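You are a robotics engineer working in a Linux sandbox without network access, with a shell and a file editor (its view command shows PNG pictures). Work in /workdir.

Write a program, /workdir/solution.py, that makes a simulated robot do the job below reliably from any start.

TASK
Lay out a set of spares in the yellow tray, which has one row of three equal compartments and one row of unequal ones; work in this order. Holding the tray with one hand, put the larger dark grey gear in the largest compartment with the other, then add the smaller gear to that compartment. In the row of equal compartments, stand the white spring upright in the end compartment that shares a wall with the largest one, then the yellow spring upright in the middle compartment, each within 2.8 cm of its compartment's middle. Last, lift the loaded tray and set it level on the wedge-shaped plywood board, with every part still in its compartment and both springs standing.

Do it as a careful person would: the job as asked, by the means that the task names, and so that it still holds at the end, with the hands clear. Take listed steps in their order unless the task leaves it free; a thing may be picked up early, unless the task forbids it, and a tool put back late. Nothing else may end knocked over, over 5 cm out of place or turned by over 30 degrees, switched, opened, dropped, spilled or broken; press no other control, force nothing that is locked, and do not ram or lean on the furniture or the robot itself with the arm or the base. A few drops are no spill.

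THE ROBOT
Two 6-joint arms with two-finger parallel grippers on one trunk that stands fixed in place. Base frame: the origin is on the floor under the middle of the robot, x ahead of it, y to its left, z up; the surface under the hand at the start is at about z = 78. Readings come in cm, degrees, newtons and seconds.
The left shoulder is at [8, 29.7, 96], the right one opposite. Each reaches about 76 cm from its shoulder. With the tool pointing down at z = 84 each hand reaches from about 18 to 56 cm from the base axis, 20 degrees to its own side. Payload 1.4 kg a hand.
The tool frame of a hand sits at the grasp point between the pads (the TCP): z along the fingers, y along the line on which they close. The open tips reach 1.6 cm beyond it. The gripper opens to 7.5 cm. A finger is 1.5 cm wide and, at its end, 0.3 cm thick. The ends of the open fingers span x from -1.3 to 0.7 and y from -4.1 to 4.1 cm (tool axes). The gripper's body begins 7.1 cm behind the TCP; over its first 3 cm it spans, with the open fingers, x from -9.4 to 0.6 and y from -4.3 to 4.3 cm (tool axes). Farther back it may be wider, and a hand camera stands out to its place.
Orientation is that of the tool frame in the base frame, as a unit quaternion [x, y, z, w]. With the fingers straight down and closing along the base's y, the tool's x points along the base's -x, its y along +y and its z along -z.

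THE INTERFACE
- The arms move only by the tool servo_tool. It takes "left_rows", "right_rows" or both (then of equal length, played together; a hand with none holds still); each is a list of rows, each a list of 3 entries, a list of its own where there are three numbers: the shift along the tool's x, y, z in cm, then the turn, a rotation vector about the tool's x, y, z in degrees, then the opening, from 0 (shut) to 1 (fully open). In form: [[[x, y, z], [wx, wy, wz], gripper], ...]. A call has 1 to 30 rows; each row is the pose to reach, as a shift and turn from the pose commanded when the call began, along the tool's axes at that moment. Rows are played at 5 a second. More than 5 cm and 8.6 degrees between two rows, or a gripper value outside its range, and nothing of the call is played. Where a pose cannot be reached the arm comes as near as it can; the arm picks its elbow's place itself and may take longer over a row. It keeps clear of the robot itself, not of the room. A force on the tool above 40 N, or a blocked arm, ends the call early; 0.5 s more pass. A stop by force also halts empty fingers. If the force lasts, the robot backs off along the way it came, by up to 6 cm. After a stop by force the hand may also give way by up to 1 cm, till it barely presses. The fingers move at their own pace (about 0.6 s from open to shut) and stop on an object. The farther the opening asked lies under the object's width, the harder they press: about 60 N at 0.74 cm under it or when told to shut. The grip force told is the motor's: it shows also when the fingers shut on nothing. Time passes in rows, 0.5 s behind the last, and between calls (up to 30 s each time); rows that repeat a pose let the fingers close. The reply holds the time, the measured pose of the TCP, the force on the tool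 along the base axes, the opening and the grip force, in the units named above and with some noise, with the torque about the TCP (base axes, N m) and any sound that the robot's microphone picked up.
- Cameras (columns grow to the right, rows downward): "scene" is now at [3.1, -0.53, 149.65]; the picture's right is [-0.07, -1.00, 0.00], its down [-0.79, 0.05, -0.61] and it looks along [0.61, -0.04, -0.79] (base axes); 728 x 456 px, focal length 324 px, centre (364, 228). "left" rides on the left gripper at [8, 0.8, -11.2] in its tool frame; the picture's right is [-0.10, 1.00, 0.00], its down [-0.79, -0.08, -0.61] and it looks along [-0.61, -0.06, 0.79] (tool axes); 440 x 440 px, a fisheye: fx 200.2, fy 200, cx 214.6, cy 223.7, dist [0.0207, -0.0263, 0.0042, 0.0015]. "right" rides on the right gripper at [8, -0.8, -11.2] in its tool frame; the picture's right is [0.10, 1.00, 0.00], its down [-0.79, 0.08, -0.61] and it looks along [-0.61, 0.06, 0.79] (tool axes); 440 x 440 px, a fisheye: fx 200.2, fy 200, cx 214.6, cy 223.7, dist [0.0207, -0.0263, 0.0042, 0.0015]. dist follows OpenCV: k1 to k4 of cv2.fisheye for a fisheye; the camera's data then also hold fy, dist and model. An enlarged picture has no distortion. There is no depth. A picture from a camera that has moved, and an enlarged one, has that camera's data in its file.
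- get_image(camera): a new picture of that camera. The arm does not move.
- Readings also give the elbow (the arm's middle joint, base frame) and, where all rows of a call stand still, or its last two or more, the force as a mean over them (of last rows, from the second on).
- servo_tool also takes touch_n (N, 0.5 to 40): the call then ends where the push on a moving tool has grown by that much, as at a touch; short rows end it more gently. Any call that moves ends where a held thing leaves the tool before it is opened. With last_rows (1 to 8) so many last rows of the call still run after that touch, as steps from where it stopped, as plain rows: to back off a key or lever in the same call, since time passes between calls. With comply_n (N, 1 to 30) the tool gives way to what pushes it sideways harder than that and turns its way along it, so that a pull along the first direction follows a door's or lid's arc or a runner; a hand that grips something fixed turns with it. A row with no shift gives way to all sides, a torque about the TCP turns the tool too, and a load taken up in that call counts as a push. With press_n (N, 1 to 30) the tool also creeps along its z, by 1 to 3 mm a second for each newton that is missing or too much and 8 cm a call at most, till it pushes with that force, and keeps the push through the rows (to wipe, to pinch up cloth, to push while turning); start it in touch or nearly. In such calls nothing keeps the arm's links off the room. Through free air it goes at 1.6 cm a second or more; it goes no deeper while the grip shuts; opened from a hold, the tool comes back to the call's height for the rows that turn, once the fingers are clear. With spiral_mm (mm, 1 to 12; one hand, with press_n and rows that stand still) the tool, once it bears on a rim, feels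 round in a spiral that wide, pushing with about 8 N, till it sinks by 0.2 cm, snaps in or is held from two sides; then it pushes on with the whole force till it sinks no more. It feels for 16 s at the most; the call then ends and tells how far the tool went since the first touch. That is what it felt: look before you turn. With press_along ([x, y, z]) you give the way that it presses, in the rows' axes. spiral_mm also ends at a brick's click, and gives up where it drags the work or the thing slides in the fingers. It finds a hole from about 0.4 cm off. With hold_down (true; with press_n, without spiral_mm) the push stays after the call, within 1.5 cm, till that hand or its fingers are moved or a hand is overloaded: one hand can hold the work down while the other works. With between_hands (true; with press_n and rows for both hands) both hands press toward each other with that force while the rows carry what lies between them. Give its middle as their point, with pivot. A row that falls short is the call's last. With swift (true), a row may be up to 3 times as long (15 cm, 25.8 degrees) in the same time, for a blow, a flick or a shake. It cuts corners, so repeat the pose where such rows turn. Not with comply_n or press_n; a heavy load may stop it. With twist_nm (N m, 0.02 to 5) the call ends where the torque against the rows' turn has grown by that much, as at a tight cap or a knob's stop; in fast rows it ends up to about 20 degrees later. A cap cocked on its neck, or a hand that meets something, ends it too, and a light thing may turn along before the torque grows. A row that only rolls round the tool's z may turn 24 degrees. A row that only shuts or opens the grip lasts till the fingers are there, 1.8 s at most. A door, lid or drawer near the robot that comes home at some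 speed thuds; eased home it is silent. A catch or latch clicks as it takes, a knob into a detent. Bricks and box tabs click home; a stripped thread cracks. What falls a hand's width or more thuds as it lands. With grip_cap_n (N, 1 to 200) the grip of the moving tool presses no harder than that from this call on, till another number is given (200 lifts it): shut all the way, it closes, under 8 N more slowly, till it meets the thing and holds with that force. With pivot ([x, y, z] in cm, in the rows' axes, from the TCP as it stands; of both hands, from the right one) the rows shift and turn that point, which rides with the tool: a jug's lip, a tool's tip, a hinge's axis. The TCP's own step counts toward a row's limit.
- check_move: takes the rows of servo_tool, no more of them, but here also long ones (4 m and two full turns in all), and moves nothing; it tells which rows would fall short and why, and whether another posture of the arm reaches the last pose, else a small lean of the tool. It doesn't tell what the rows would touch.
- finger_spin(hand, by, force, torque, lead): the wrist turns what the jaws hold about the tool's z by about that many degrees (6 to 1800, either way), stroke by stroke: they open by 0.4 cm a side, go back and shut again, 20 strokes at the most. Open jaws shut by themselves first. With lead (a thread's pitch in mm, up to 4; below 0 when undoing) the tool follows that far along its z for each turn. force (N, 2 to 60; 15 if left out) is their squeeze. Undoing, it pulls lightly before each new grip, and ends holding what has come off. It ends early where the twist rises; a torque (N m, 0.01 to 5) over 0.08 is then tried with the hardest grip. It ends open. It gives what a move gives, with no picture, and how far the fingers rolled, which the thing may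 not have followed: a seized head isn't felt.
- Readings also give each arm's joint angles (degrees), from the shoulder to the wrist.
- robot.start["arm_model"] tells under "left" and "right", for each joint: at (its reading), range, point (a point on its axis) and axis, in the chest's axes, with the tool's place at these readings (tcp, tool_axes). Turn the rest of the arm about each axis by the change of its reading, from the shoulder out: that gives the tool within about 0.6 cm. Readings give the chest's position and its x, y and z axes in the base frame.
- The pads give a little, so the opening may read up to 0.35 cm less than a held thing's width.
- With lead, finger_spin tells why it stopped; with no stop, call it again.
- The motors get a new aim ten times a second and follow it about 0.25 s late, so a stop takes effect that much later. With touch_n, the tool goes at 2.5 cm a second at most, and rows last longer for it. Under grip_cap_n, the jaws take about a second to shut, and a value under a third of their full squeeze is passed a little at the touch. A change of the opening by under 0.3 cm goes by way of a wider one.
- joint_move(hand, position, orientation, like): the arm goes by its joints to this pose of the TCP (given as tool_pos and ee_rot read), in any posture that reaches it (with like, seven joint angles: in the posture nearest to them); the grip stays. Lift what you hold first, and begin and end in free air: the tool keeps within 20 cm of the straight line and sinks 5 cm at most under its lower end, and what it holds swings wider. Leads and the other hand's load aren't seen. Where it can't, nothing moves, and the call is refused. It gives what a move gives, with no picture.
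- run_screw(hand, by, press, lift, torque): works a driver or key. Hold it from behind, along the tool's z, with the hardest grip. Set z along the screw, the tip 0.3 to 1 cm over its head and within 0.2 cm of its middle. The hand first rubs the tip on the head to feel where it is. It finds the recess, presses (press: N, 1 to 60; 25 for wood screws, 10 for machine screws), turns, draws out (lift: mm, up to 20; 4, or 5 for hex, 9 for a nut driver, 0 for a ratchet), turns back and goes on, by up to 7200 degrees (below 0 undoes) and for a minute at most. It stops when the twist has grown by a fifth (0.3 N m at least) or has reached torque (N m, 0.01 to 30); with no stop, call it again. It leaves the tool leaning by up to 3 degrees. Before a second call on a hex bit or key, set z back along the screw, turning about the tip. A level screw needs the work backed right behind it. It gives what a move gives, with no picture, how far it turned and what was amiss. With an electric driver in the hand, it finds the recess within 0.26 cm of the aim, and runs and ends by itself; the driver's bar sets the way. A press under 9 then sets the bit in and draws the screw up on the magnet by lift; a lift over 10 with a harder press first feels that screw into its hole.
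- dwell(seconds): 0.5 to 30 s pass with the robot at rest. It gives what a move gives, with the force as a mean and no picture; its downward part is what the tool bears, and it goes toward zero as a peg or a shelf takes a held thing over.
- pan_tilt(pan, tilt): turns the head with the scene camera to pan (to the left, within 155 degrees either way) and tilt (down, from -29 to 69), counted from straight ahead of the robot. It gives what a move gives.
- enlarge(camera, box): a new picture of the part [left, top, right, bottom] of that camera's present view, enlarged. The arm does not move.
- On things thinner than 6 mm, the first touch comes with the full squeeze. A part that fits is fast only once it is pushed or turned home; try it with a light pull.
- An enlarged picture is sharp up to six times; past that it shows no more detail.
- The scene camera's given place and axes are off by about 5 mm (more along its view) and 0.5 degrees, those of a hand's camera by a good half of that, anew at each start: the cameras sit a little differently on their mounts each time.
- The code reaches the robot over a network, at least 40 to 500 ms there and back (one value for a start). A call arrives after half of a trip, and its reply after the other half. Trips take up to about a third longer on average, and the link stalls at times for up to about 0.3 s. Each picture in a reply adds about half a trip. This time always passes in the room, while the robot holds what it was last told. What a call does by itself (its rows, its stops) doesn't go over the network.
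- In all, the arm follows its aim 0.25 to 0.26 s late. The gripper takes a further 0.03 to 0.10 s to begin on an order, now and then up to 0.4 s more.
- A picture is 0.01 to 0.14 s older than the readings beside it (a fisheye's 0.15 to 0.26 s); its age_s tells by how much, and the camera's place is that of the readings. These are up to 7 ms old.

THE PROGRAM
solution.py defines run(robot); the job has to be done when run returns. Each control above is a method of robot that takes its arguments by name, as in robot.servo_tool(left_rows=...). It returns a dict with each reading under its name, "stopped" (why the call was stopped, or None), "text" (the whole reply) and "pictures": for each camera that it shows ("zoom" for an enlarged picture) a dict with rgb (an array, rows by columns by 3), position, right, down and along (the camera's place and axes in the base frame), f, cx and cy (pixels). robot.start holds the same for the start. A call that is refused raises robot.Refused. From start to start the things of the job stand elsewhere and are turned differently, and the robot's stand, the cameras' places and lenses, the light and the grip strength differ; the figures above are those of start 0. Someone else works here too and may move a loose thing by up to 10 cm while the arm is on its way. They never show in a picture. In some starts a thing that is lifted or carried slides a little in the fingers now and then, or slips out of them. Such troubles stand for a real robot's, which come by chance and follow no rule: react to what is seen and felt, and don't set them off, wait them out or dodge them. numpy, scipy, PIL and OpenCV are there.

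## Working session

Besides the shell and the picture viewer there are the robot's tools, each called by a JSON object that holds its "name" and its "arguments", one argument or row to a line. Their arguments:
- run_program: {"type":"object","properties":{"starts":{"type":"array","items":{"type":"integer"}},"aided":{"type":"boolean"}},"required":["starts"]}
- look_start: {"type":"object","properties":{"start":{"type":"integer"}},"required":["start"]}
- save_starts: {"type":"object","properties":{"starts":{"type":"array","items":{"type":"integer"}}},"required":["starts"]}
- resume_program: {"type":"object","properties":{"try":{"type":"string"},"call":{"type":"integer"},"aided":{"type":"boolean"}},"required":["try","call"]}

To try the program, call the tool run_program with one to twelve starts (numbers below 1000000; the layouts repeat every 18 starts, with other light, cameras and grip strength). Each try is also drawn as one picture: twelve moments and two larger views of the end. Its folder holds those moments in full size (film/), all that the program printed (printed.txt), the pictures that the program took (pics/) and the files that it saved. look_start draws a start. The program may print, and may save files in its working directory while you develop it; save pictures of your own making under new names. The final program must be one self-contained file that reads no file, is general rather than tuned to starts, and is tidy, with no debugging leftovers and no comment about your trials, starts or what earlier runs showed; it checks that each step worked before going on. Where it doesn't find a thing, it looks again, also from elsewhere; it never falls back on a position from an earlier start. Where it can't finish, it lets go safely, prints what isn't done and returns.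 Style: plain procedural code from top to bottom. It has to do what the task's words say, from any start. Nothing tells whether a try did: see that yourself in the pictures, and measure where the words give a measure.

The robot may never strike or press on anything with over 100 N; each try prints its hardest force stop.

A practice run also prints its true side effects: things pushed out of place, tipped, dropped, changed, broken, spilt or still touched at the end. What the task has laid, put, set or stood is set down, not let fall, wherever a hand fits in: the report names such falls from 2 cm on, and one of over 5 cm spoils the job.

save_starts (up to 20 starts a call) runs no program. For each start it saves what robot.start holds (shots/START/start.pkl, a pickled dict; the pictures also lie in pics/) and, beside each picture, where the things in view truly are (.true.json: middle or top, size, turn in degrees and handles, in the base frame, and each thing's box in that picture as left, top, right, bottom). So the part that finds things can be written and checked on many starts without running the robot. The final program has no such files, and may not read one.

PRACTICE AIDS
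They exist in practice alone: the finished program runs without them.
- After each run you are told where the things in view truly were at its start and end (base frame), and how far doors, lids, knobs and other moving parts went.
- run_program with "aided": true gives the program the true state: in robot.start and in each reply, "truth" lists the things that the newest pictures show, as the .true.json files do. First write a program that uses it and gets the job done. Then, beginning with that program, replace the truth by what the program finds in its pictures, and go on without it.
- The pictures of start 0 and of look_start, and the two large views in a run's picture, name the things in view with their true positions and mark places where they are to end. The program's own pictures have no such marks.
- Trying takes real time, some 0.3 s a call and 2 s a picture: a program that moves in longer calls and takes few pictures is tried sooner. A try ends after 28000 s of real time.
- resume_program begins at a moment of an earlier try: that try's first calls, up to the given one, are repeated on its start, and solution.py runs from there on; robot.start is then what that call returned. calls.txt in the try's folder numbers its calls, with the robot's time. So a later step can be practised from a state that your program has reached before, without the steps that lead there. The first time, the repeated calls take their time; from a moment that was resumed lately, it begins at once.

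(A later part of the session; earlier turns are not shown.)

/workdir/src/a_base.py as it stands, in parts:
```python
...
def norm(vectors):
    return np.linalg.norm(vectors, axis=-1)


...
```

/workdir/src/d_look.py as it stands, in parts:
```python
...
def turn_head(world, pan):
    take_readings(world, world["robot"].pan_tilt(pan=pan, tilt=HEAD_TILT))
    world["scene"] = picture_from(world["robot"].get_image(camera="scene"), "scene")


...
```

{"name": "run_program", "arguments": {
  "starts": [700002,700003,700004,700005,700006,700007,700008,700009,700010,700011,700012,700013]
}}

```text
start 700002: the program ran to its end; ended at 435 s after 225 calls; force stops 0; side effects: none; picture: runs/040_start700002/film.png
truly, at the start (base frame, cm): pinion gear middle [34.6, 7.9, 78.7], turned 13.0 degrees; parts tray middle [54.1, 19.7, 79.5], turned -151.0 degrees; parts tray large compartment top [49.1, 20.6, 78.2], turned -151.0 degrees; pinion gear middle [56.3, 34.3, 78.7], turned -122.0 degrees; shock spring middle [50.5, 37.4, 80.2], turned 88.0 degrees; parts tray top [54.1, 19.7, 78.4], turned -151.0 degrees; shock spring middle [40.5, 41.3, 80.2], turned -156.0 degrees; plywood offcut middle [41.5, -21.9, 78.4], turned 19.0 degrees; insulating tape middle [46.0, 49.7, 78.9], turned -90.0 degrees
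truly, at the end (base frame, cm): pinion gear middle [38.4, -15.9, 79.9], turned 24.0 degrees; parts tray middle [41.8, -21.8, 80.3], turned 149.0 degrees; parts tray large compartment top [40.0, -17.0, 79.0], turned 149.0 degrees; pinion gear middle [41.9, -18.4, 79.9], turned -142.0 degrees; shock spring middle [35.9, -22.1, 81.4], turned 44.0 degrees; parts tray top [41.8, -21.8, 79.2], turned 149.0 degrees; shock spring middle [39.9, -24.6, 81.4], turned 164.0 degrees; plywood offcut middle [41.5, -21.9, 78.4], turned 19.0 degrees; insulating tape middle [46.0, 49.7, 78.9], turned -90.0 degrees; marker pen middle [42.0, -88.0, 78.9], turned -70.0 degrees
truly, parts that move: rear left body pad turns from -12 (shut) to 12 (open) degrees: -0 at the start, -0 to -0 on the way, -0 at the end; front left steering knuckle turns from -18 (shut) to 18 (open) degrees: 0 at the start, 0 to 0 on the way, 0 at the end; motor fan rotor turns from 0 (shut) to 360 (open) degrees: 0 at the start, 0 to 0 on the way, 0 at the end; front left wheel hub turns from 0 (shut) to 360 (open) degrees: -0 at the start, -0 to -0 on the way, -0 at the end; front left body pad turns from -12 (shut) to 12 (open) degrees: -0 at the start, -0 to -0 on the way, -0 at the end; rear left wheel hub turns from 0 (shut) to 360 (open) degrees: 0 at the start, 0 to 0 on the way, 0 at the end; left battery strap turns from 0 (shut) to 100 (open) degrees: -0 at the start, -0 to -0 on the way, -0 at the end
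Looking again, as the tray has slipped out.
Done: the loaded tray stands on the board.

start 700003: the program ran to its end; ended at 390 s after 206 calls; force stops 0; side effects: none; picture: runs/040_start700003/film.png
truly, at the start (base frame, cm): pinion gear middle [45.9, -19.6, 78.7], turned -100.0 degrees; parts tray middle [59.6, -15.0, 79.5], turned 65.0 degrees; parts tray large compartment top [64.1, -12.8, 78.2], turned 65.0 degrees; pinion gear middle [49.3, 12.0, 78.7], turned -85.0 degrees; shock spring middle [49.6, 3.0, 80.2], turned 51.0 degrees; parts tray top [59.6, -15.0, 78.4], turned 65.0 degrees; shock spring middle [43.3, -0.3, 80.2], turned 172.0 degrees; plywood offcut middle [52.0, -48.1, 78.4], turned 74.0 degrees; insulating tape middle [51.0, 26.5, 78.9], turned -90.0 degrees
truly, at the end (base frame, cm): pinion gear middle [57.7, -49.4, 79.9], turned 157.0 degrees; parts tray middle [51.6, -47.4, 80.3], turned 10.0 degrees; parts tray large compartment top [56.0, -49.8, 79.0], turned 10.0 degrees; pinion gear middle [53.6, -50.0, 79.9], turned 124.0 degrees; shock spring middle [55.9, -43.3, 81.4], turned -50.0 degrees; parts tray top [51.6, -47.4, 79.2], turned 10.0 degrees; shock spring middle [50.8, -44.2, 81.4], turned 57.0 degrees; plywood offcut middle [52.0, -48.1, 78.4], turned 74.0 degrees
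truly, parts that move: front left steering knuckle turns from -18 (shut) to 18 (open) degrees: 0 at the start, 0 to 0 on the way, 0 at the end; motor fan rotor turns from 0 (shut) to 360 (open) degrees: 0 at the start, 0 to 0 on the way, 0 at the end; rear left body pad turns from -12 (shut) to 12 (open) degrees: -0 at the start, -0 to -0 on the way, -0 at the end; left battery strap turns from 0 (shut) to 100 (open) degrees: -0 at the start, -0 to -0 on the way, -0 at the end; rear left wheel hub turns from 0 (shut) to 360 (open) degrees: 0 at the start, 0 to 0 on the way, 0 at the end; front left wheel hub turns from 0 (shut) to 360 (open) degrees: -0 at the start, -0 to -0 on the way, -0 at the end
Done: the loaded tray stands on the board.

start 700004: the program ran to its end; ended at 441 s after 245 calls; force stops 0; side effects: none; picture: runs/040_start700004/film.png
truly, at the start (base frame, cm): pinion gear middle [58.9, -23.9, 78.7], turned 107.0 degrees; parts tray middle [48.9, -10.6, 79.5], turned -9.0 degrees; parts tray large compartment top [52.3, -14.4, 78.2], turned -9.0 degrees; pinion gear middle [64.4, 7.8, 78.7], turned -131.0 degrees; shock spring middle [59.9, 16.1, 80.2], turned -77.0 degrees; parts tray top [48.9, -10.6, 78.4], turned -9.0 degrees; shock spring middle [43.3, 6.8, 80.2], turned -152.0 degrees; plywood offcut middle [56.6, -43.1, 78.4], turned 3.0 degrees; insulating tape middle [51.0, 21.9, 78.9], turned -90.0 degrees
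truly, at the end (base frame, cm): pinion gear middle [58.0, -36.7, 79.9], turned 83.0 degrees; parts tray middle [57.1, -43.3, 80.3], turned 110.0 degrees; parts tray large compartment top [58.8, -38.5, 79.0], turned 110.0 degrees; pinion gear middle [59.5, -40.9, 79.9], turned 178.0 degrees; shock spring middle [52.3, -39.4, 81.4], turned -115.0 degrees; parts tray top [57.1, -43.3, 79.2], turned 110.0 degrees; shock spring middle [54.2, -44.5, 81.4], turned -176.0 degrees; plywood offcut middle [56.6, -43.1, 78.4], turned 3.0 degrees
truly, parts that move: motor fan rotor turns from 0 (shut) to 360 (open) degrees: 0 at the start, 0 to 0 on the way, 0 at the end; front left steering knuckle turns from -18 (shut) to 18 (open) degrees: 0 at the start, 0 to 0 on the way, 0 at the end; left battery strap turns from 0 (shut) to 100 (open) degrees: -0 at the start, -0 to -0 on the way, -0 at the end; rear left body pad turns from -12 (shut) to 12 (open) degrees: -0 at the start, -0 to -0 on the way, -0 at the end; front left wheel hub turns from 0 (shut) to 360 (open) degrees: -0 at the start, -0 to -0 on the way, -0 at the end; front left body pad turns from -12 (shut) to 12 (open) degrees: -0 at the start, -0 to -0 on the way, -0 at the end; rear left wheel hub turns from 0 (shut) to 360 (open) degrees: 0 at the start, 0 to 0 on the way, 0 at the end
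Looking again, as the larger gear is not where it should be.
Done: the loaded tray stands on the board.

start 700005: the program ran to its end; ended at 529 s after 309 calls; force stops 0; side effects: none; picture: runs/040_start700005/film.png
truly, at the start (base frame, cm): pinion gear middle [49.8, -26.7, 78.7], turned -73.0 degrees; parts tray middle [53.7, -9.1, 79.5], turned -117.0 degrees; parts tray large compartment top [49.1, -11.1, 78.2], turned -117.0 degrees; pinion gear middle [59.8, 11.5, 78.7], turned 72.0 degrees; shock spring middle [56.8, 20.8, 80.2], turned 149.0 degrees; parts tray top [53.7, -9.1, 78.4], turned -117.0 degrees; shock spring middle [52.8, 13.3, 80.2], turned 124.0 degrees; plywood offcut middle [55.9, -45.8, 78.4], turned 155.0 degrees; insulating tape middle [51.0, 30.6, 78.9], turned -90.0 degrees
truly, at the end (base frame, cm): pinion gear middle [58.6, -39.3, 79.9], turned -130.0 degrees; parts tray middle [55.5, -45.5, 80.3], turned 90.0 degrees; parts tray large compartment top [58.7, -41.6, 79.0], turned 90.0 degrees; pinion gear middle [58.2, -43.8, 79.9], turned -9.0 degrees; shock spring middle [51.9, -40.2, 81.4], turned 63.0 degrees; parts tray top [55.5, -45.5, 79.2], turned 90.0 degrees; shock spring middle [54.2, -46.3, 81.4], turned -21.0 degrees; plywood offcut middle [55.9, -45.8, 78.4], turned 155.0 degrees; marker pen middle [47.0, -83.0, 78.9], turned -70.0 degrees
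truly, parts that move: rear left body pad turns from -12 (shut) to 12 (open) degrees: -0 at the start, -0 to -0 on the way, -0 at the end; rear left wheel hub turns from 0 (shut) to 360 (open) degrees: 0 at the start, 0 to 0 on the way, 0 at the end; motor fan rotor turns from 0 (shut) to 360 (open) degrees: 0 at the start, 0 to 0 on the way, 0 at the end; front left steering knuckle turns from -18 (shut) to 18 (open) degrees: 0 at the start, 0 to 0 on the way, 0 at the end; left battery strap turns from 0 (shut) to 100 (open) degrees: -0 at the start, -0 to -0 on the way, -0 at the end; front left wheel hub turns from 0 (shut) to 360 (open) degrees: -0 at the start, -0 to -0 on the way, -0 at the end; front left body pad turns from -12 (shut) to 12 (open) degrees: -0 at the start, -0 to -0 on the way, -0 at the end
Looking again, as the tray is not where it should be.
Looking again, as the larger gear has slipped out.
Looking again, as the left hand does not get down to its place.
Done: the loaded tray stands on the board.

start 700006: the program ran to its end; ended at 410 s after 203 calls; force stops 0; side effects: none; picture: runs/040_start700006/film.png
truly, at the start (base frame, cm): pinion gear middle [39.4, -0.5, 78.7], turned -77.0 degrees; parts tray middle [45.8, 14.6, 79.5], turned 52.0 degrees; parts tray large compartment top [50.7, 15.7, 78.2], turned 52.0 degrees; pinion gear middle [44.9, 38.0, 78.7], turned 27.0 degrees; shock spring middle [60.8, 19.8, 80.2], turned -148.0 degrees; parts tray top [45.8, 14.6, 78.4], turned 52.0 degrees; shock spring middle [57.4, 32.4, 80.2], turned -112.0 degrees; plywood offcut middle [49.0, -24.1, 78.4], turned 152.0 degrees; insulating tape middle [51.0, 46.3, 78.9], turned -90.0 degrees
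truly, at the end (base frame, cm): pinion gear middle [52.4, -18.6, 79.9], turned -153.0 degrees; parts tray middle [48.4, -23.9, 80.3], turned 80.0 degrees; parts tray large compartment top [52.2, -20.6, 79.0], turned 80.0 degrees; pinion gear middle [51.7, -22.9, 79.9], turned -95.0 degrees; shock spring middle [46.0, -18.2, 81.4], turned 170.0 degrees; parts tray top [48.4, -23.9, 79.2], turned 80.0 degrees; shock spring middle [45.2, -23.7, 81.4], turned 154.0 degrees; plywood offcut middle [49.0, -24.1, 78.4], turned 152.0 degrees; insulating tape middle [51.0, 46.3, 78.9], turned -90.0 degrees
truly, parts that move: rear left body pad turns from -12 (shut) to 12 (open) degrees: -0 at the start, -0 to -0 on the way, -0 at the end; front left steering knuckle turns from -18 (shut) to 18 (open) degrees: 0 at the start, 0 to 0 on the way, 0 at the end; motor fan rotor turns from 0 (shut) to 360 (open) degrees: 0 at the start, 0 to 0 on the way, 0 at the end; front left wheel hub turns from 0 (shut) to 360 (open) degrees: -0 at the start, -0 to -0 on the way, -0 at the end; front left body pad turns from -12 (shut) to 12 (open) degrees: -0 at the start, -0 to -0 on the way, -0 at the end; rear left wheel hub turns from 0 (shut) to 360 (open) degrees: 0 at the start, 0 to 0 on the way, 0 at the end; left battery strap turns from 0 (shut) to 100 (open) degrees: -0 at the start, -0 to -0 on the way, -0 at the end
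Done: the loaded tray stands on the board.

start 700007: the program ran to its end; ended at 551 s after 289 calls; force stops 0; side effects: none; picture: runs/040_start700007/film.png
truly, at the start (base frame, cm): pinion gear middle [51.0, -15.0, 78.7], turned -90.0 degrees; parts tray middle [53.8, -2.5, 79.5], turned 22.0 degrees; parts tray large compartment top [58.6, -4.1, 78.2], turned 22.0 degrees; pinion gear middle [62.4, 36.0, 78.7], turned 128.0 degrees; shock spring middle [54.9, 13.2, 80.2], turned -54.0 degrees; parts tray top [53.8, -2.5, 78.4], turned 22.0 degrees; shock spring middle [46.8, 27.0, 80.2], turned 51.0 degrees; plywood offcut middle [58.0, -34.5, 78.4], turned 158.0 degrees; insulating tape middle [56.0, 35.3, 78.9], turned -90.0 degrees
truly, at the end (base frame, cm): pinion gear middle [60.4, -29.4, 79.9], turned -141.0 degrees; parts tray middle [57.5, -34.1, 80.3], turned 90.0 degrees; parts tray large compartment top [60.7, -30.2, 79.0], turned 90.0 degrees; pinion gear middle [61.3, -32.6, 79.9], turned 57.0 degrees; shock spring middle [54.1, -28.9, 81.4], turned -104.0 degrees; parts tray top [57.5, -34.1, 79.2], turned 90.0 degrees; shock spring middle [54.3, -34.4, 81.4], turned -11.0 degrees; plywood offcut middle [58.0, -34.5, 78.4], turned 158.0 degrees
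truly, parts that move: front left steering knuckle turns from -18 (shut) to 18 (open) degrees: 0 at the start, 0 to 0 on the way, 0 at the end; motor fan rotor turns from 0 (shut) to 360 (open) degrees: 0 at the start, 0 to 0 on the way, 0 at the end; front left wheel hub turns from 0 (shut) to 360 (open) degrees: -0 at the start, -0 to -0 on the way, -0 at the end; rear left wheel hub turns from 0 (shut) to 360 (open) degrees: 0 at the start, 0 to 0 on the way, 0 at the end; rear left body pad turns from -12 (shut) to 12 (open) degrees: -0 at the start, -0 to -0 on the way, -0 at the end; left battery strap turns from 0 (shut) to 100 (open) degrees: -0 at the start, -0 to -0 on the way, -0 at the end
Looking again, as the tray is not where it should be.
Looking again, as the smaller gear did not get into its compartment.
Done: the loaded tray stands on the board.

start 700008: the program ran to its end; ended at 428 s after 218 calls; force stops 0; side effects: none; picture: runs/040_start700008/film.png
truly, at the start (base frame, cm): pinion gear middle [37.8, 6.1, 78.7], turned -97.0 degrees; parts tray middle [45.3, 26.1, 79.5], turned 28.0 degrees; parts tray large compartment top [50.3, 25.1, 78.2], turned 28.0 degrees; pinion gear middle [38.2, 53.6, 78.7], turned 40.0 degrees; shock spring middle [55.6, 44.8, 80.2], turned 2.0 degrees; parts tray top [45.3, 26.1, 78.4], turned 28.0 degrees; plywood offcut middle [50.3, -13.4, 78.4], turned -154.0 degrees; hex driver middle [75.3, -37.0, 79.2], turned -2.0 degrees; hex driver middle [75.0, -40.2, 79.2], turned 1.0 degrees; hex driver middle [74.7, -43.4, 79.2], turned 4.0 degrees; insulating tape middle [46.0, 57.9, 78.9], turned -90.0 degrees; wheel wrench middle [71.0, -51.0, 79.3], turned -6.0 degrees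; rear left wheel nut middle [75.0, -12.6, 88.0], turned -90.0 degrees; rear left wheel middle [77.2, -12.6, 88.0], turned -90.0 degrees; rear left tyre warmer middle [77.2, -12.6, 87.9], turned -90.0 degrees; rear left body pad middle [80.0, -18.4, 95.5], turned to -0.0 degrees (shut -12.0, open 12.0)
truly, at the end (base frame, cm): pinion gear middle [48.3, -6.9, 79.9], turned -100.0 degrees; parts tray middle [49.7, -13.5, 80.3], turned 130.0 degrees; parts tray large compartment top [49.7, -8.4, 79.0], turned 130.0 degrees; pinion gear middle [51.7, -9.7, 79.9], turned -30.0 degrees; shock spring middle [43.6, -11.7, 81.4], turned -33.0 degrees; parts tray top [49.7, -13.5, 79.2], turned 130.0 degrees; shock spring middle [47.4, -15.7, 81.4], turned 120.0 degrees; plywood offcut middle [50.3, -13.4, 78.4], turned -154.0 degrees; insulating tape middle [46.0, 57.9, 78.9], turned -90.0 degrees; marker pen middle [42.0, -83.0, 78.9], turned -70.0 degrees
truly, parts that move: rear left body pad turns from -12 (shut) to 12 (open) degrees: -0 at the start, -0 to -0 on the way, -0 at the end; front left steering knuckle turns from -18 (shut) to 18 (open) degrees: 0 at the start, 0 to 0 on the way, 0 at the end; motor fan rotor turns from 0 (shut) to 360 (open) degrees: 0 at the start, 0 to 0 on the way, 0 at the end; left battery strap turns from 0 (shut) to 100 (open) degrees: -0 at the start, -0 to -0 on the way, -0 at the end; front left body pad turns from -12 (shut) to 12 (open) degrees: -0 at the start, -0 to -0 on the way, -0 at the end; front left wheel hub turns from 0 (shut) to 360 (open) degrees: -0 at the start, -0 to -0 on the way, -0 at the end; rear left wheel hub turns from 0 (shut) to 360 (open) degrees: 0 at the start, 0 to 0 on the way, 0 at the end
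Done: the loaded tray stands on the board.

start 700009: the program ran to its end; ended at 377 s after 216 calls; force stops 0; side effects: none; picture: runs/040_start700009/film.png
truly, at the start (base frame, cm): pinion gear middle [46.6, -2.3, 78.7], turned -65.0 degrees; parts tray middle [57.5, 0.9, 79.5], turned -80.0 degrees; parts tray large compartment top [55.0, -3.5, 78.2], turned -80.0 degrees; pinion gear middle [52.6, 23.3, 78.7], turned -171.0 degrees; shock spring middle [52.5, 34.5, 80.2], turned 178.0 degrees; parts tray top [57.5, 0.9, 78.4], turned -80.0 degrees; shock spring middle [49.7, 18.1, 80.2], turned -29.0 degrees; plywood offcut middle [42.7, -29.9, 78.4], turned -137.0 degrees; insulating tape middle [46.0, 42.3, 78.9], turned -90.0 degrees
truly, at the end (base frame, cm): pinion gear middle [38.6, -24.3, 79.9], turned 2.0 degrees; parts tray middle [42.1, -29.9, 80.3], turned 150.0 degrees; parts tray large compartment top [40.4, -25.2, 79.0], turned 150.0 degrees; pinion gear middle [42.4, -26.4, 79.9], turned -177.0 degrees; shock spring middle [36.4, -30.3, 81.4], turned 141.0 degrees; parts tray top [42.1, -29.9, 79.2], turned 150.0 degrees; shock spring middle [40.4, -32.7, 81.4], turned -100.0 degrees; plywood offcut middle [42.7, -29.9, 78.4], turned -137.0 degrees; insulating tape middle [46.0, 42.3, 78.9], turned -90.0 degrees; marker pen middle [42.0, -88.0, 78.9], turned -70.0 degrees
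truly, parts that move: front left steering knuckle turns from -18 (shut) to 18 (open) degrees: 0 at the start, 0 to 0 on the way, 0 at the end; motor fan rotor turns from 0 (shut) to 360 (open) degrees: 0 at the start, 0 to 0 on the way, 0 at the end; front left wheel hub turns from 0 (shut) to 360 (open) degrees: -0 at the start, -0 to -0 on the way, -0 at the end; rear left wheel hub turns from 0 (shut) to 360 (open) degrees: 0 at the start, 0 to 0 on the way, 0 at the end; front left body pad turns from -12 (shut) to 12 (open) degrees: -0 at the start, -0 to -0 on the way, -0 at the end; left battery strap turns from 0 (shut) to 100 (open) degrees: -0 at the start, -0 to -0 on the way, -0 at the end; rear left body pad turns from -12 (shut) to 12 (open) degrees: -0 at the start, -0 to -0 on the way, -0 at the end
Done: the loaded tray stands on the board.

start 700010: the program ran to its end; ended at 494 s after 239 calls; force stops 0; side effects: none; picture: runs/040_start700010/film.png
truly, at the start (base frame, cm): pinion gear middle [37.4, -0.7, 78.7], turned 151.0 degrees; parts tray middle [51.2, 10.2, 79.5], turned -153.0 degrees; parts tray large compartment top [46.3, 11.2, 78.2], turned -153.0 degrees; pinion gear middle [44.8, 27.1, 78.7], turned 115.0 degrees; shock spring middle [45.4, 31.5, 80.2], turned 16.0 degrees; parts tray top [51.2, 10.2, 78.4], turned -153.0 degrees; shock spring middle [39.4, 41.8, 80.2], turned -63.0 degrees; plywood offcut middle [43.3, -20.2, 78.4], turned -135.0 degrees; insulating tape middle [46.0, 47.2, 78.9], turned -90.0 degrees
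truly, at the end (base frame, cm): pinion gear middle [41.7, -13.7, 79.9], turned 142.0 degrees; parts tray middle [43.0, -20.5, 80.3], turned 130.0 degrees; parts tray large compartment top [42.9, -15.4, 79.0], turned 130.0 degrees; pinion gear middle [44.2, -17.0, 79.9], turned 34.0 degrees; shock spring middle [36.9, -18.4, 81.4], turned -6.0 degrees; parts tray top [43.0, -20.5, 79.2], turned 130.0 degrees; shock spring middle [40.6, -22.5, 81.4], turned -118.0 degrees; plywood offcut middle [43.3, -20.2, 78.4], turned -135.0 degrees; insulating tape middle [46.0, 47.2, 78.9], turned -90.0 degrees; marker pen middle [42.0, -88.0, 78.9], turned -70.0 degrees
truly, parts that move: front left steering knuckle turns from -18 (shut) to 18 (open) degrees: 0 at the start, 0 to 0 on the way, 0 at the end; rear left body pad turns from -12 (shut) to 12 (open) degrees: -0 at the start, -0 to -0 on the way, -0 at the end; motor fan rotor turns from 0 (shut) to 360 (open) degrees: 0 at the start, 0 to 0 on the way, 0 at the end; rear left wheel hub turns from 0 (shut) to 360 (open) degrees: 0 at the start, 0 to 0 on the way, 0 at the end; front left wheel hub turns from 0 (shut) to 360 (open) degrees: -0 at the start, -0 to -0 on the way, -0 at the end; front left body pad turns from -12 (shut) to 12 (open) degrees: -0 at the start, -0 to -0 on the way, -0 at the end
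Looking again, as the larger gear did not get into its compartment.
Done: the loaded tray stands on the board.

start 700011: the program ran to its end; ended at 360 s after 213 calls; force stops 0; side effects: none; picture: runs/040_start700011/film.png
truly, at the start (base frame, cm): pinion gear middle [63.2, -12.6, 78.7], turned 128.0 degrees; parts tray middle [57.3, 7.1, 79.5], turned 154.0 degrees; parts tray large compartment top [55.2, 11.7, 78.2], turned 154.0 degrees; pinion gear middle [57.8, 22.7, 78.7], turned 109.0 degrees; shock spring middle [53.8, 32.3, 80.2], turned 122.0 degrees; parts tray top [57.3, 7.1, 78.4], turned 154.0 degrees; shock spring middle [43.7, 10.6, 80.2], turned -140.0 degrees; plywood offcut middle [55.5, -27.7, 78.4], turned 119.0 degrees; insulating tape middle [56.0, 39.4, 78.9], turned -90.0 degrees
truly, at the end (base frame, cm): pinion gear middle [60.7, -23.7, 79.9], turned 59.0 degrees; parts tray middle [55.1, -27.2, 80.3], turned 59.0 degrees; parts tray large compartment top [59.9, -25.5, 79.0], turned 59.0 degrees; pinion gear middle [58.5, -27.5, 79.9], turned -7.0 degrees; shock spring middle [54.7, -21.2, 81.4], turned 9.0 degrees; parts tray top [55.1, -27.2, 79.2], turned 59.0 degrees; shock spring middle [52.2, -25.8, 81.4], turned 130.0 degrees; plywood offcut middle [55.5, -27.7, 78.4], turned 119.0 degrees
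truly, parts that move: front left wheel hub turns from 0 (shut) to 360 (open) degrees: -0 at the start, -0 to -0 on the way, -0 at the end; front left steering knuckle turns from -18 (shut) to 18 (open) degrees: 0 at the start, 0 to 0 on the way, 0 at the end; motor fan rotor turns from 0 (shut) to 360 (open) degrees: 0 at the start, 0 to 0 on the way, 0 at the end; left battery strap turns from 0 (shut) to 100 (open) degrees: -0 at the start, -0 to -0 on the way, -0 at the end; rear left body pad turns from -12 (shut) to 12 (open) degrees: -0 at the start, -0 to -0 on the way, -0 at the end; front left body pad turns from -12 (shut) to 12 (open) degrees: -0 at the start, -0 to -0 on the way, -0 at the end; rear left wheel hub turns from 0 (shut) to 360 (open) degrees: 0 at the start, 0 to 0 on the way, 0 at the end
Done: the loaded tray stands on the board.

start 700012: the program ran to its end; ended at 299 s after 176 calls; force stops 0; side effects: none; picture: runs/040_start700012/film.png
truly, at the start (base frame, cm): pinion gear middle [34.6, 0.8, 78.7], turned -52.0 degrees; parts tray middle [49.5, 8.8, 79.5], turned 70.0 degrees; parts tray large compartment top [53.9, 11.3, 78.2], turned 70.0 degrees; pinion gear middle [56.0, 52.2, 78.7], turned -161.0 degrees; shock spring middle [44.3, 33.4, 80.2], turned 63.0 degrees; parts tray top [49.5, 8.8, 78.4], turned 70.0 degrees; shock spring middle [38.2, 33.5, 80.2], turned -30.0 degrees; plywood offcut middle [50.4, -12.9, 78.4], turned -70.0 degrees; insulating tape middle [46.0, 57.8, 78.9], turned -90.0 degrees
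truly, at the end (base frame, cm): pinion gear middle [55.2, -12.9, 79.9], turned -53.0 degrees; parts tray middle [50.3, -13.4, 80.3], turned 61.0 degrees; parts tray large compartment top [55.0, -11.5, 79.0], turned 61.0 degrees; pinion gear middle [53.8, -9.7, 79.9], turned 146.0 degrees; shock spring middle [50.1, -7.6, 81.4], turned -39.0 degrees; parts tray top [50.3, -13.4, 79.2], turned 61.0 degrees; shock spring middle [47.5, -12.0, 81.4], turned -168.0 degrees; plywood offcut middle [50.4, -12.9, 78.4], turned -70.0 degrees; insulating tape middle [46.0, 57.8, 78.9], turned -90.0 degrees; marker pen middle [42.0, -83.0, 78.9], turned -70.0 degrees
truly, parts that move: motor fan rotor turns from 0 (shut) to 360 (open) degrees: 0 at the start, 0 to 0 on the way, 0 at the end; front left steering knuckle turns from -18 (shut) to 18 (open) degrees: 0 at the start, 0 to 0 on the way, 0 at the end; rear left body pad turns from -12 (shut) to 12 (open) degrees: -0 at the start, -0 to -0 on the way, -0 at the end; left battery strap turns from 0 (shut) to 100 (open) degrees: -0 at the start, -0 to -0 on the way, -0 at the end; front left wheel hub turns from 0 (shut) to 360 (open) degrees: -0 at the start, -0 to -0 on the way, -0 at the end; front left body pad turns from -12 (shut) to 12 (open) degrees: -0 at the start, -0 to -0 on the way, -0 at the end; rear left wheel hub turns from 0 (shut) to 360 (open) degrees: 0 at the start, 0 to 0 on the way, 0 at the end
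Done: the loaded tray stands on the board.

start 700013: the program ran to its end; ended at 469 s after 265 calls; force stops 0; side effects: none; picture: runs/040_start700013/film.png
truly, at the start (base frame, cm): pinion gear middle [39.7, -4.1, 78.7], turned -92.0 degrees; parts tray middle [59.0, 5.0, 79.5], turned -46.0 degrees; parts tray large compartment top [59.4, 0.0, 78.2], turned -46.0 degrees; pinion gear middle [57.9, 20.7, 78.7], turned -25.0 degrees; shock spring middle [54.7, 32.4, 80.2], turned 20.0 degrees; parts tray top [59.0, 5.0, 78.4], turned -46.0 degrees; shock spring middle [53.1, 28.2, 80.2], turned -140.0 degrees; plywood offcut middle [49.6, -28.1, 78.4], turned -119.0 degrees
truly, at the end (base frame, cm): pinion gear middle [45.6, -23.0, 79.9], turned -77.0 degrees; parts tray middle [49.3, -28.6, 80.3], turned 150.0 degrees; parts tray large compartment top [47.5, -23.9, 79.0], turned 150.0 degrees; pinion gear middle [49.5, -25.4, 79.9], turned -45.0 degrees; shock spring middle [43.4, -29.0, 81.4], turned -23.0 degrees; parts tray top [49.3, -28.6, 79.2], turned 150.0 degrees; shock spring middle [47.8, -31.6, 81.4], turned -153.0 degrees; plywood offcut middle [49.6, -28.1, 78.4], turned -119.0 degrees
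truly, parts that move: rear left body pad turns from -12 (shut) to 12 (open) degrees: -0 at the start, -0 to -0 on the way, -0 at the end; left battery strap turns from 0 (shut) to 100 (open) degrees: -0 at the start, -0 to -0 on the way, -0 at the end; front left steering knuckle turns from -18 (shut) to 18 (open) degrees: 0 at the start, 0 to 0 on the way, 0 at the end; motor fan rotor turns from 0 (shut) to 360 (open) degrees: 0 at the start, 0 to 0 on the way, 0 at the end; front left wheel hub turns from 0 (shut) to 360 (open) degrees: -0 at the start, -0 to -0 on the way, -0 at the end; front left body pad turns from -12 (shut) to 12 (open) degrees: -0 at the start, -0 to -0 on the way, -0 at the end; rear left wheel hub turns from 0 (shut) to 360 (open) degrees: 0 at the start, 0 to 0 on the way, 0 at the end
Done: the loaded tray stands on the board.
```

```bash
cd /workdir && cat > chk.py <<'E'
import numpy as np, glob, cv2
def check(run,D):
    tiles=[]
    for s,(T,g1,g2,s1,s2,B) in D.items():
        a=np.radians(T[2]);R=np.array([[np.cos(a),np.sin(a)],[-np.sin(a),np.cos(a)]])
        f=lambda p:R@(np.array(p)-T[:2])
        ins=lambda p:0.2<p[0]<7.8 and -6.2<p[1]<-0.1
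        print(s,'gears in largest:',ins(f(g1)),ins(f(g2)),' spring off middle: %.1f %.1f'%(np.linalg.norm(f(s1)-(5.25,3.15)),np.linalg.norm(f(s2)-(0,3.15))),' tray off board middle %.1f'%np.linalg.norm(np.array(T[:2])-B))
        im=cv2.imread(sorted(glob.glob(f'runs/{run}_start{s}/pics/*_zoom.png'))[-1])[:,110:620]
        im=cv2.resize(im,(340,304),interpolation=cv2.INTER_AREA);cv2.putText(im,str(s),(5,22),0,0.7,(0,0,255),2);tiles.append(im)
    tiles+=[0*im]*(-len(tiles)%4)
    cv2.imwrite('v/ends.png',np.vstack([np.hstack(tiles[i:i+4]) for i in range(0,len(tiles),4)]))
E
cat > chk040.py <<'E'
from chk import *
check('040',{700002:((41.8,-21.8,149),(38.4,-15.9),(41.9,-18.4),(35.9,-22.1),(39.9,-24.6),(41.5,-21.9)),
700003:((51.6,-47.4,10),(57.7,-49.4),(53.6,-50.0),(55.9,-43.3),(50.8,-44.2),(52.0,-48.1)),
700004:((57.1,-43.3,110),(58.0,-36.7),(59.5,-40.9),(52.3,-39.4),(54.2,-44.5),(56.6,-43.1)),
700005:((55.5,-45.5,90),(58.6,-39.3),(58.2,-43.8),(51.9,-40.2),(54.2,-46.3),(55.9,-45.8)),
700006:((48.4,-23.9,80),(52.4,-18.6),(51.7,-22.9),(46.0,-18.2),(45.2,-23.7),(49.0,-24.1)),
700007:((57.5,-34.1,90),(60.4,-29.4),(61.3,-32.6),(54.1,-28.9),(54.3,-34.4),(58.0,-34.5)),
700008:((49.7,-13.5,130),(48.3,-6.9),(51.7,-9.7),(43.6,-11.7),(47.4,-15.7),(50.3,-13.4)),
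700009:((42.1,-29.9,150),(38.6,-24.3),(42.4,-26.4),(36.4,-30.3),(40.4,-32.7),(42.7,-29.9)),
700010:((43.0,-20.5,130),(41.7,-13.7),(44.2,-17.0),(36.9,-18.4),(40.6,-22.5),(43.3,-20.2)),
700011:((55.1,-27.2,59),(60.7,-23.7),(58.5,-27.5),(54.7,-21.2),(52.2,-25.8),(55.5,-27.7)),
700012:((50.3,-13.4,61),(55.2,-12.9),(53.8,-9.7),(50.1,-7.6),(47.5,-12.0),(50.4,-12.9)),
700013:((49.3,-28.6,150),(45.6,-23.0),(49.5,-25.4),(43.4,-29.0),(47.8,-31.6),(49.6,-28.1))})
E
python3 chk040.py
```

```text
700002 gears in largest: True True  spring off middle: 0.4 0.3  tray off board middle 0.3
700003 gears in largest: True True  spring off middle: 0.3 0.3  tray off board middle 0.8
700004 gears in largest: True True  spring off middle: 0.1 0.1  tray off board middle 0.5
700005 gears in largest: True True  spring off middle: 0.5 2.0  tray off board middle 0.5
700006 gears in largest: True True  spring off middle: 0.2 0.4  tray off board middle 0.6
700007 gears in largest: True True  spring off middle: 0.3 0.3  tray off board middle 0.6
700008 gears in largest: True True  spring off middle: 0.4 0.2  tray off board middle 0.6
700009 gears in largest: True True  spring off middle: 0.5 0.1  tray off board middle 0.6
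700010 gears in largest: True True  spring off middle: 0.3 0.0  tray off board middle 0.4
700011 gears in largest: True True  spring off middle: 0.4 0.3  tray off board middle 0.6
700012 gears in largest: True True  spring off middle: 0.3 0.1  tray off board middle 0.5
700013 gears in largest: True True  spring off middle: 0.4 0.3  tray off board middle 0.6
```

View /workdir/v/ends.png

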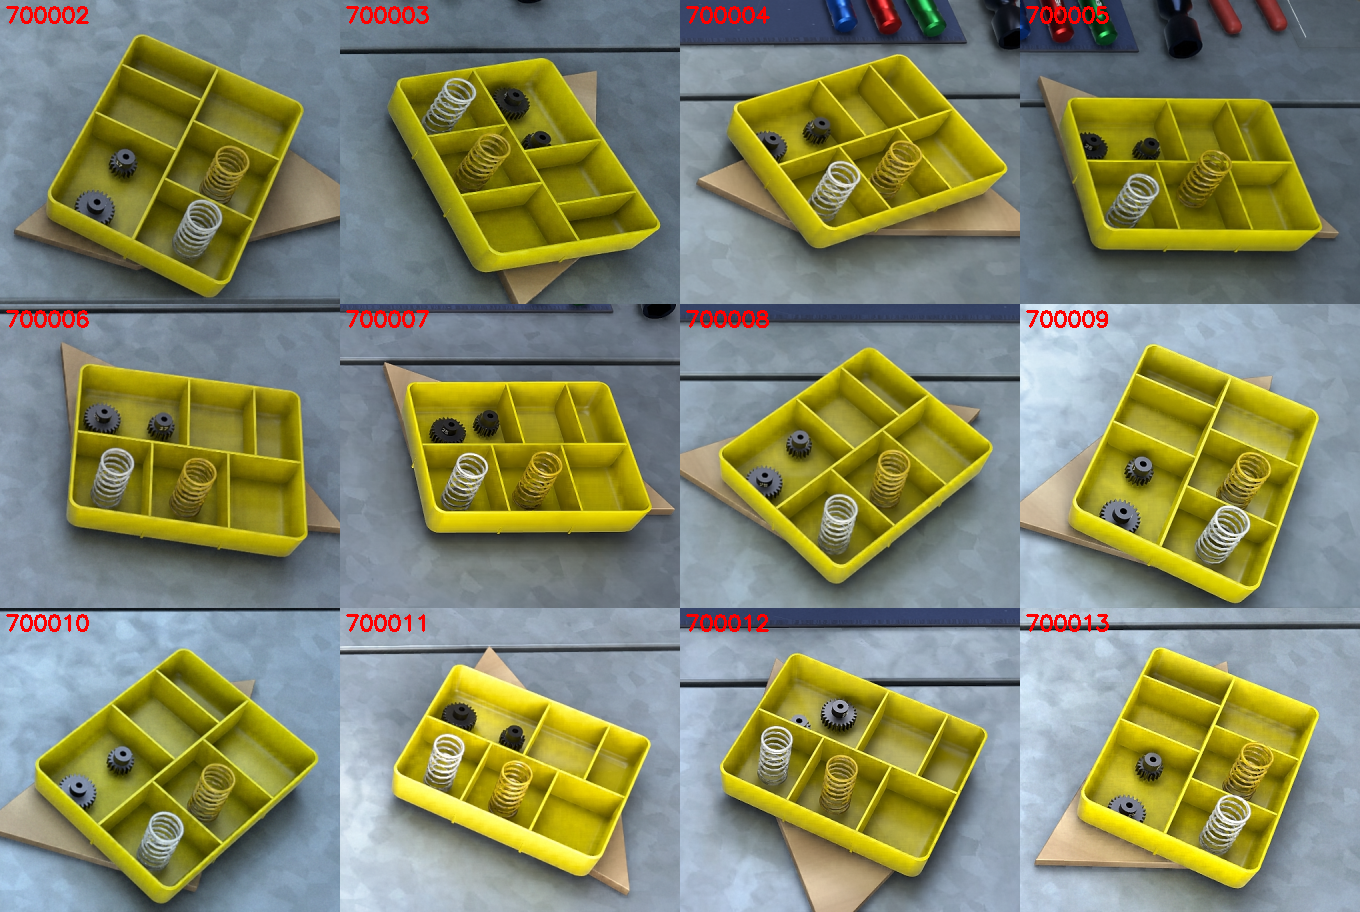

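View /workdir/runs/040_start700005/film.png

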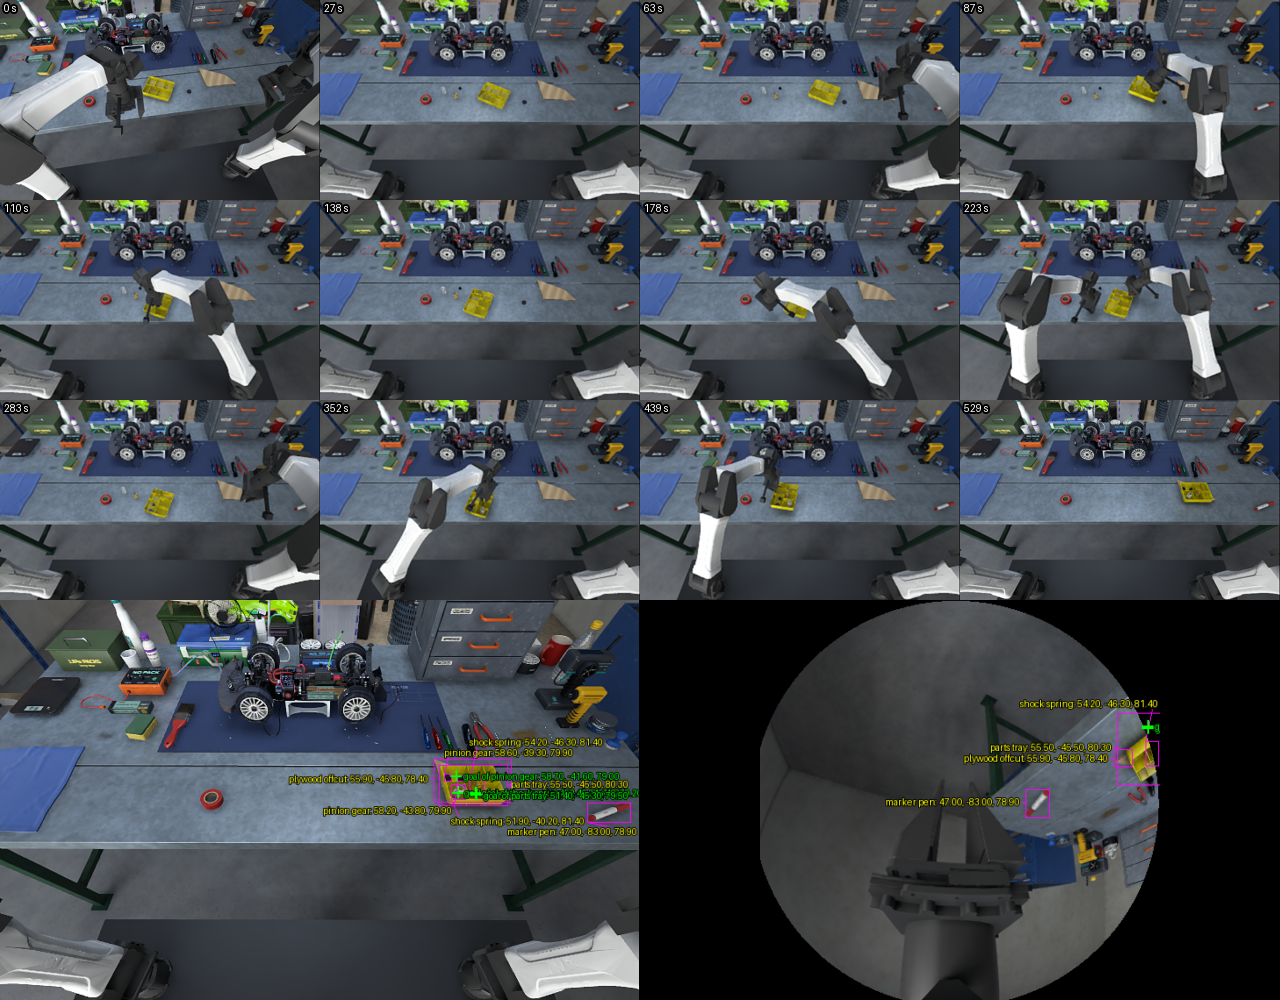

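```bash
cd /workdir && for s in 700005 700007 700010; do echo $s; awk '{printf "%s%s ", $1, substr($4,1,1)}' runs/040_start$s/calls.txt; echo; done; ls runs/040_start700010/film; ls runs/040_start700010/pics | grep png | tr '\n' ' ' | cut -c1-1500
```

```text
700005
1p 2g 3j 4j 5e 6e 7e 8e 9e 10j 11s 12e 13g 14d 15g 16s 17j 18j 19s 20e 21g 22d 23g 24s 25g 26e 27s 28s 29s 30j 31e 32e 33e 34e 35j 36s 37g 38s 39s 40g 41s 42g 43s 44s 45g 46s 47g 48s 49g 50s 51g 52s 53g 54s 55g 56s 57g 58s 59g 60e 61s 62g 63s 64s 65s 66g 67s 68g 69d 70g 71e 72s 73s 74g 75e 76s 77s 78s 79s 80s 81j 82e 83e 84e 85e 86j 87s 88g 89e 90s 91s 92g 93e 94s 95s 96s 97g 98s 99g 100s 101s 102s 103s 104s 105s 106s 107s 108s 109s 110g 111e 112s 113g 114d 115g 116s 117s 118g 119s 120g 121j 122s 123g 124e 125s 126s 127g 128e 129s 130s 131s 132g 133s 134g 135s 136s 137s 138s 139g 140e 141s 142g 143e 144s 145s 146g 147e 148s 149s 150s 151g 152s 153g 154s 155s 156s 157s 158g 159e 160s 161j 162s 163s 164s 165j 166j 167s 168g 169e 170s 171s 172g 173e 174s 175s 176s 177g 178s 179g 180s 181s 182s 183s 184g 185e 186s 187g 188e 189s 190s 191g 192e 193s 194s 195s 196g 197s 198g 199s 200s 201s 202s 203s 204s 205s 206s 207s 208s 209s 210s 211s 212g 213s 214s 215s 216s 217s 218s 219s 220s 221s 222s 223s 224s 225s 226s 227s 228s 229s 230s 231j 232e 233e 234e 235e 236j 237s 238g 239s 240s 241g 242s 243g 244s 245g 246s 247g 248s 249g 250s 251g 252s 253g 254e 255s 256g 257s 258s 259s 260s 261g 262s 263s 264j 265j 266s 267g 268d 269g 270s 271s 272g 273s 274g 275s 276s 277g 278s 279g 280s 281g 282s 283g 284g 285s 286g 287s 288g 289s 290g 291s 292g 293s 294g 295e 296s 297g 298s 299s 300s 301g 302s 303s 304s 305j 306e 307e 308e 309e 
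700007
1p 2g 3j 4j 5e 6e 7e 8e 9e 10j 11s 12e 13g 14s 15j 16j 17s 18e 19g 20d 21g 22s 23j 24j 25s 26s 27g 28s 29s 30g 31s 32g 33s 34s 35g 36s 37g 38s 39g 40s 41g 42g 43s 44g 45s 46g 47e 48s 49g 50s 51s 52s 53g 54s 55s 56j 57j 58s 59g 60d 61g 62e 63s 64s 65g 66e 67s 68s 69s 70g 71s 72g 73d 74g 75s 76s 77s 78s 79g 80e 81s 82g 83d 84g 85e 86s 87s 88s 89j 90e 91e 92e 93e 94j 95s 96g 97s 98s 99g 100s 101g 102j 103s 104g 105e 106s 107s 108g 109e 110s 111s 112s 113g 114s 115g 116s 117s 118s 119s 120g 121e 122s 123s 124s 125s 126j 127s 128s 129s 130s 131s 132j 133e 134e 135e 136e 137j 138s 139s 140g 141e 142s 143s 144g 145e 146s 147s 148s 149g 150s 151s 152s 153s 154g 155e 156s 157s 158j 159j 160s 161g 162s 163s 164g 165s 166g 167j 168s 169g 170e 171s 172s 173g 174e 175s 176s 177s 178g 179d 180g 181s 182g 183s 184s 185s 186s 187g 188e 189s 190s 191j 192s 193s 194s 195j 196j 197s 198g 199e 200s 201s 202g 203e 204s 205s 206s 207g 208s 209g 210s 211s 212s 213s 214g 215e 216s 217g 218e 219s 220s 221g 222e 223s 224s 225s 226g 227s 228g 229s 230s 231s 232s 233g 234e 235s 236s 237j 238j 239s 240g 241d 242g 243s 244s 245g 246s 247g 248s 249s 250g 251s 252g 253s 254s 255g 256s 257g 258s 259s 260g 261s 262g 263s 264g 265s 266g 267s 268g 269s 270g 271s 272g 273s 274g 275e 276s 277g 278s 279s 280s 281g 282s 283s 284s 285j 286e 287e 288e 289e 
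700010
1p 2g 3j 4j 5e 6e 7e 8e 9e 10j 11s 12e 13g 14s 15j 16j 17s 18e 19g 20d 21g 22s 23j 24j 25s 26g 27s 28s 29g 30s 31g 32s 33g 34s 35g 36s 37g 38s 39g 40s 41g 42e 43s 44g 45s 46s 47s 48g 49s 50j 51j 52s 53g 54d 55g 56s 57s 58g 59s 60g 61s 62s 63g 64s 65g 66s 67s 68s 69s 70s 71j 72e 73e 74e 75e 76j 77s 78g 79e 80s 81s 82g 83e 84s 85g 86e 87s 88s 89g 90e 91s 92s 93s 94g 95s 96s 97s 98s 99g 100e 101s 102j 103j 104s 105g 106s 107s 108g 109s 110g 111j 112s 113g 114e 115s 116s 117g 118e 119s 120s 121s 122g 123s 124g 125s 126s 127s 128s 129g 130e 131s 132g 133e 134s 135s 136g 137e 138s 139s 140s 141g 142s 143g 144s 145s 146s 147s 148g 149e 150s 151j 152s 153s 154s 155j 156j 157s 158g 159e 160s 161s 162g 163e 164s 165g 166e 167s 168s 169g 170e 171s 172s 173s 174g 175s 176g 177s 178s 179s 180s 181g 182e 183s 184g 185e 186s 187s 188g 189e 190s 191s 192s 193g 194s 195g 196s 197s 198s 199s 200g 201e 202s 203j 204j 205s 206s 207g 208s 209s 210g 211s 212g 213s 214g 215s 216g 217s 218g 219s 220g 221s 222g 223s 224g 225e 226s 227g 228s 229s 230s 231g 232s 233s 234s 235j 236e 237e 238e 239e 
00_0s.png
01_25s.png
02_50s.png
03_76s.png
04_110s.png
05_136s.png
06_185s.png
07_222s.png
08_278s.png
09_346s.png
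10_410s.png
11_494s.png
000_left.png 000_right.png 000_scene.png 002_scene.png 005_zoom.png 006_zoom.png 008_zoom.png 009_zoom.png 010_zoom.png 014_zoom.png 015_left.png 023_zoom.png 024_right.png 026_right.png 033_left.png 037_left.png 039_left.png 042_left.png 044_left.png 047_left.png 050_left.png 053_left.png 054_zoom.png 056_left.png 061_left.png 068_right.png 070_right.png 074_right.png 076_right.png 080_right.png 082_right.png 091_zoom.png 092_zoom.png 093_zoom.png 094_zoom.png 098_left.png 099_zoom.png 103_left.png 104_zoom.png 106_left.png 107_zoom.png 110_left.png 112_zoom.png 116_left.png 122_left.png 123_zoom.png 129_right.png 133_right.png 135_right.png 139_left.png 140_zoom.png 143_left.png 144_zoom.png 149_left.png 151_left.png 157_left.png 158_zoom.png 160_left.png 161_zoom.png 165_left.png 166_zoom.png 170_left.png 173_left.png 178_left.png 179_zoom.png 190_left.png 191_zoom.png 194_left.png 195_zoom.png 197_left.png 198_zoom.png 201_left.png 202_zoom.png 207_left.png 209_left.png 214_left.png 215_zoom.png 218_left.png 219_zoom.png 222_left.png 223_zoom.png 227_left.png 229_left.png 235_left.png 236_zoom.png 243_right.png 246_right.png 248_right.png 250_right.png 252_right.png 254_right.png 256_right.png 259_right.png 261_right.png 262_zoom.png 264_right.png 268_right.png 274_zoom.png 275_zoom.png 276_zoom.png 277_zoom.png 
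```

```bash
cd /workdir && cat > pv.py <<'E'
"""python3 pv.py run:n,n ... pictures of an unaided run by call number"""
import sys,glob,cv2,numpy as np
ims=[]
for a in sys.argv[1:]:
    r,ns=a.split(':');d=glob.glob(f'runs/{r}')[0]
    calls=[int(l.split()[0]) for l in open(d+'/calls.txt') if l.split()[3] in('get_image','enlarge')]
    fs=[f for f in sorted(glob.glob(d+'/pics/*.png')) if '/000_' not in f]
    assert len(fs)==len(calls),(len(fs),len(calls))
    for n in ns.split(','):
        im=cv2.imread(fs[calls.index(int(n))]);h,w=im.shape[:2];im=im[:,(w-h)//2:(w+h)//2] if w>h else im
        im=cv2.resize(im,(320,320),interpolation=cv2.INTER_AREA);cv2.putText(im,f'{r[-3:]}:{n}',(5,22),0,0.7,(0,0,255),2);ims.append(im)
ims+=[0*im]*(-len(ims)%4)
cv2.imwrite('v/a.png',np.vstack([np.hstack(ims[i:i+4]) for i in range(0,len(ims),4)]))
E
python3 pv.py 040_start700005:196,198,212,235 040_start700007:109,115,121,136 040_start700010:54,60,65,75 ; sed -n 193,232p runs/040_start700005/calls.txt | awk '{printf "%s:%s ", $1,$2}'
```

```text
193:327.3 194:329.3 195:331.2 196:331.3 197:334.5 198:334.6 199:336.5 200:338.5 201:340.6 202:342.0 203:344.1 204:346.1 205:347.6 206:350.1 207:352.1 208:353.6 209:356.0 210:358.1 211:361.2 212:361.3 213:363.1 214:365.3 215:367.4 216:368.8 217:371.1 218:373.1 219:374.6 220:376.8 221:378.9 222:380.3 223:382.8 224:384.8 225:387.5 226:388.9 227:391.4 228:392.7 229:395.1 230:400.5 231:402.1 232:402.2 Traceback (most recent call last):
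  File "/workdir/pv.py", line 10, in <module>
    im=cv2.imread(fs[calls.index(int(n))]);h,w=im.shape[:2];im=im[:,(w-h)//2:(w+h)//2] if w>h else im
                     ~~~~~~~~~~~^^^^^^^^
ValueError: 54 is not in list
```

View /workdir/v/a.png

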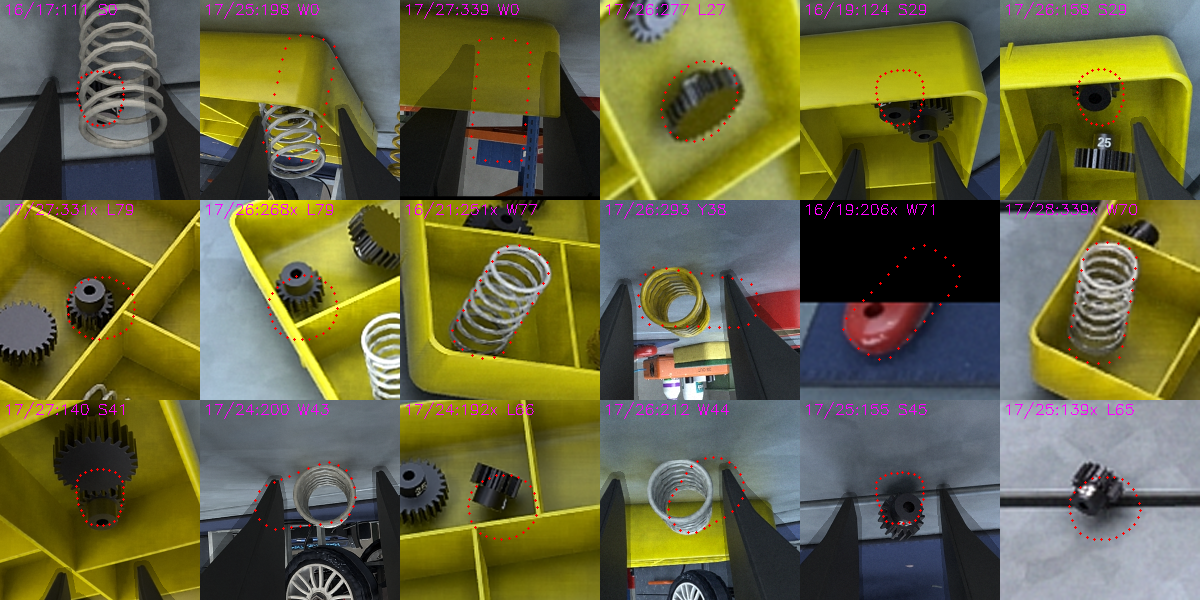

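```bash
cd /workdir && python3 pv.py 040_start700005:196,198,212,235 040_start700007:109,115,121,136 040_start700010:55,60,65,75
```

```text
(no output)
```

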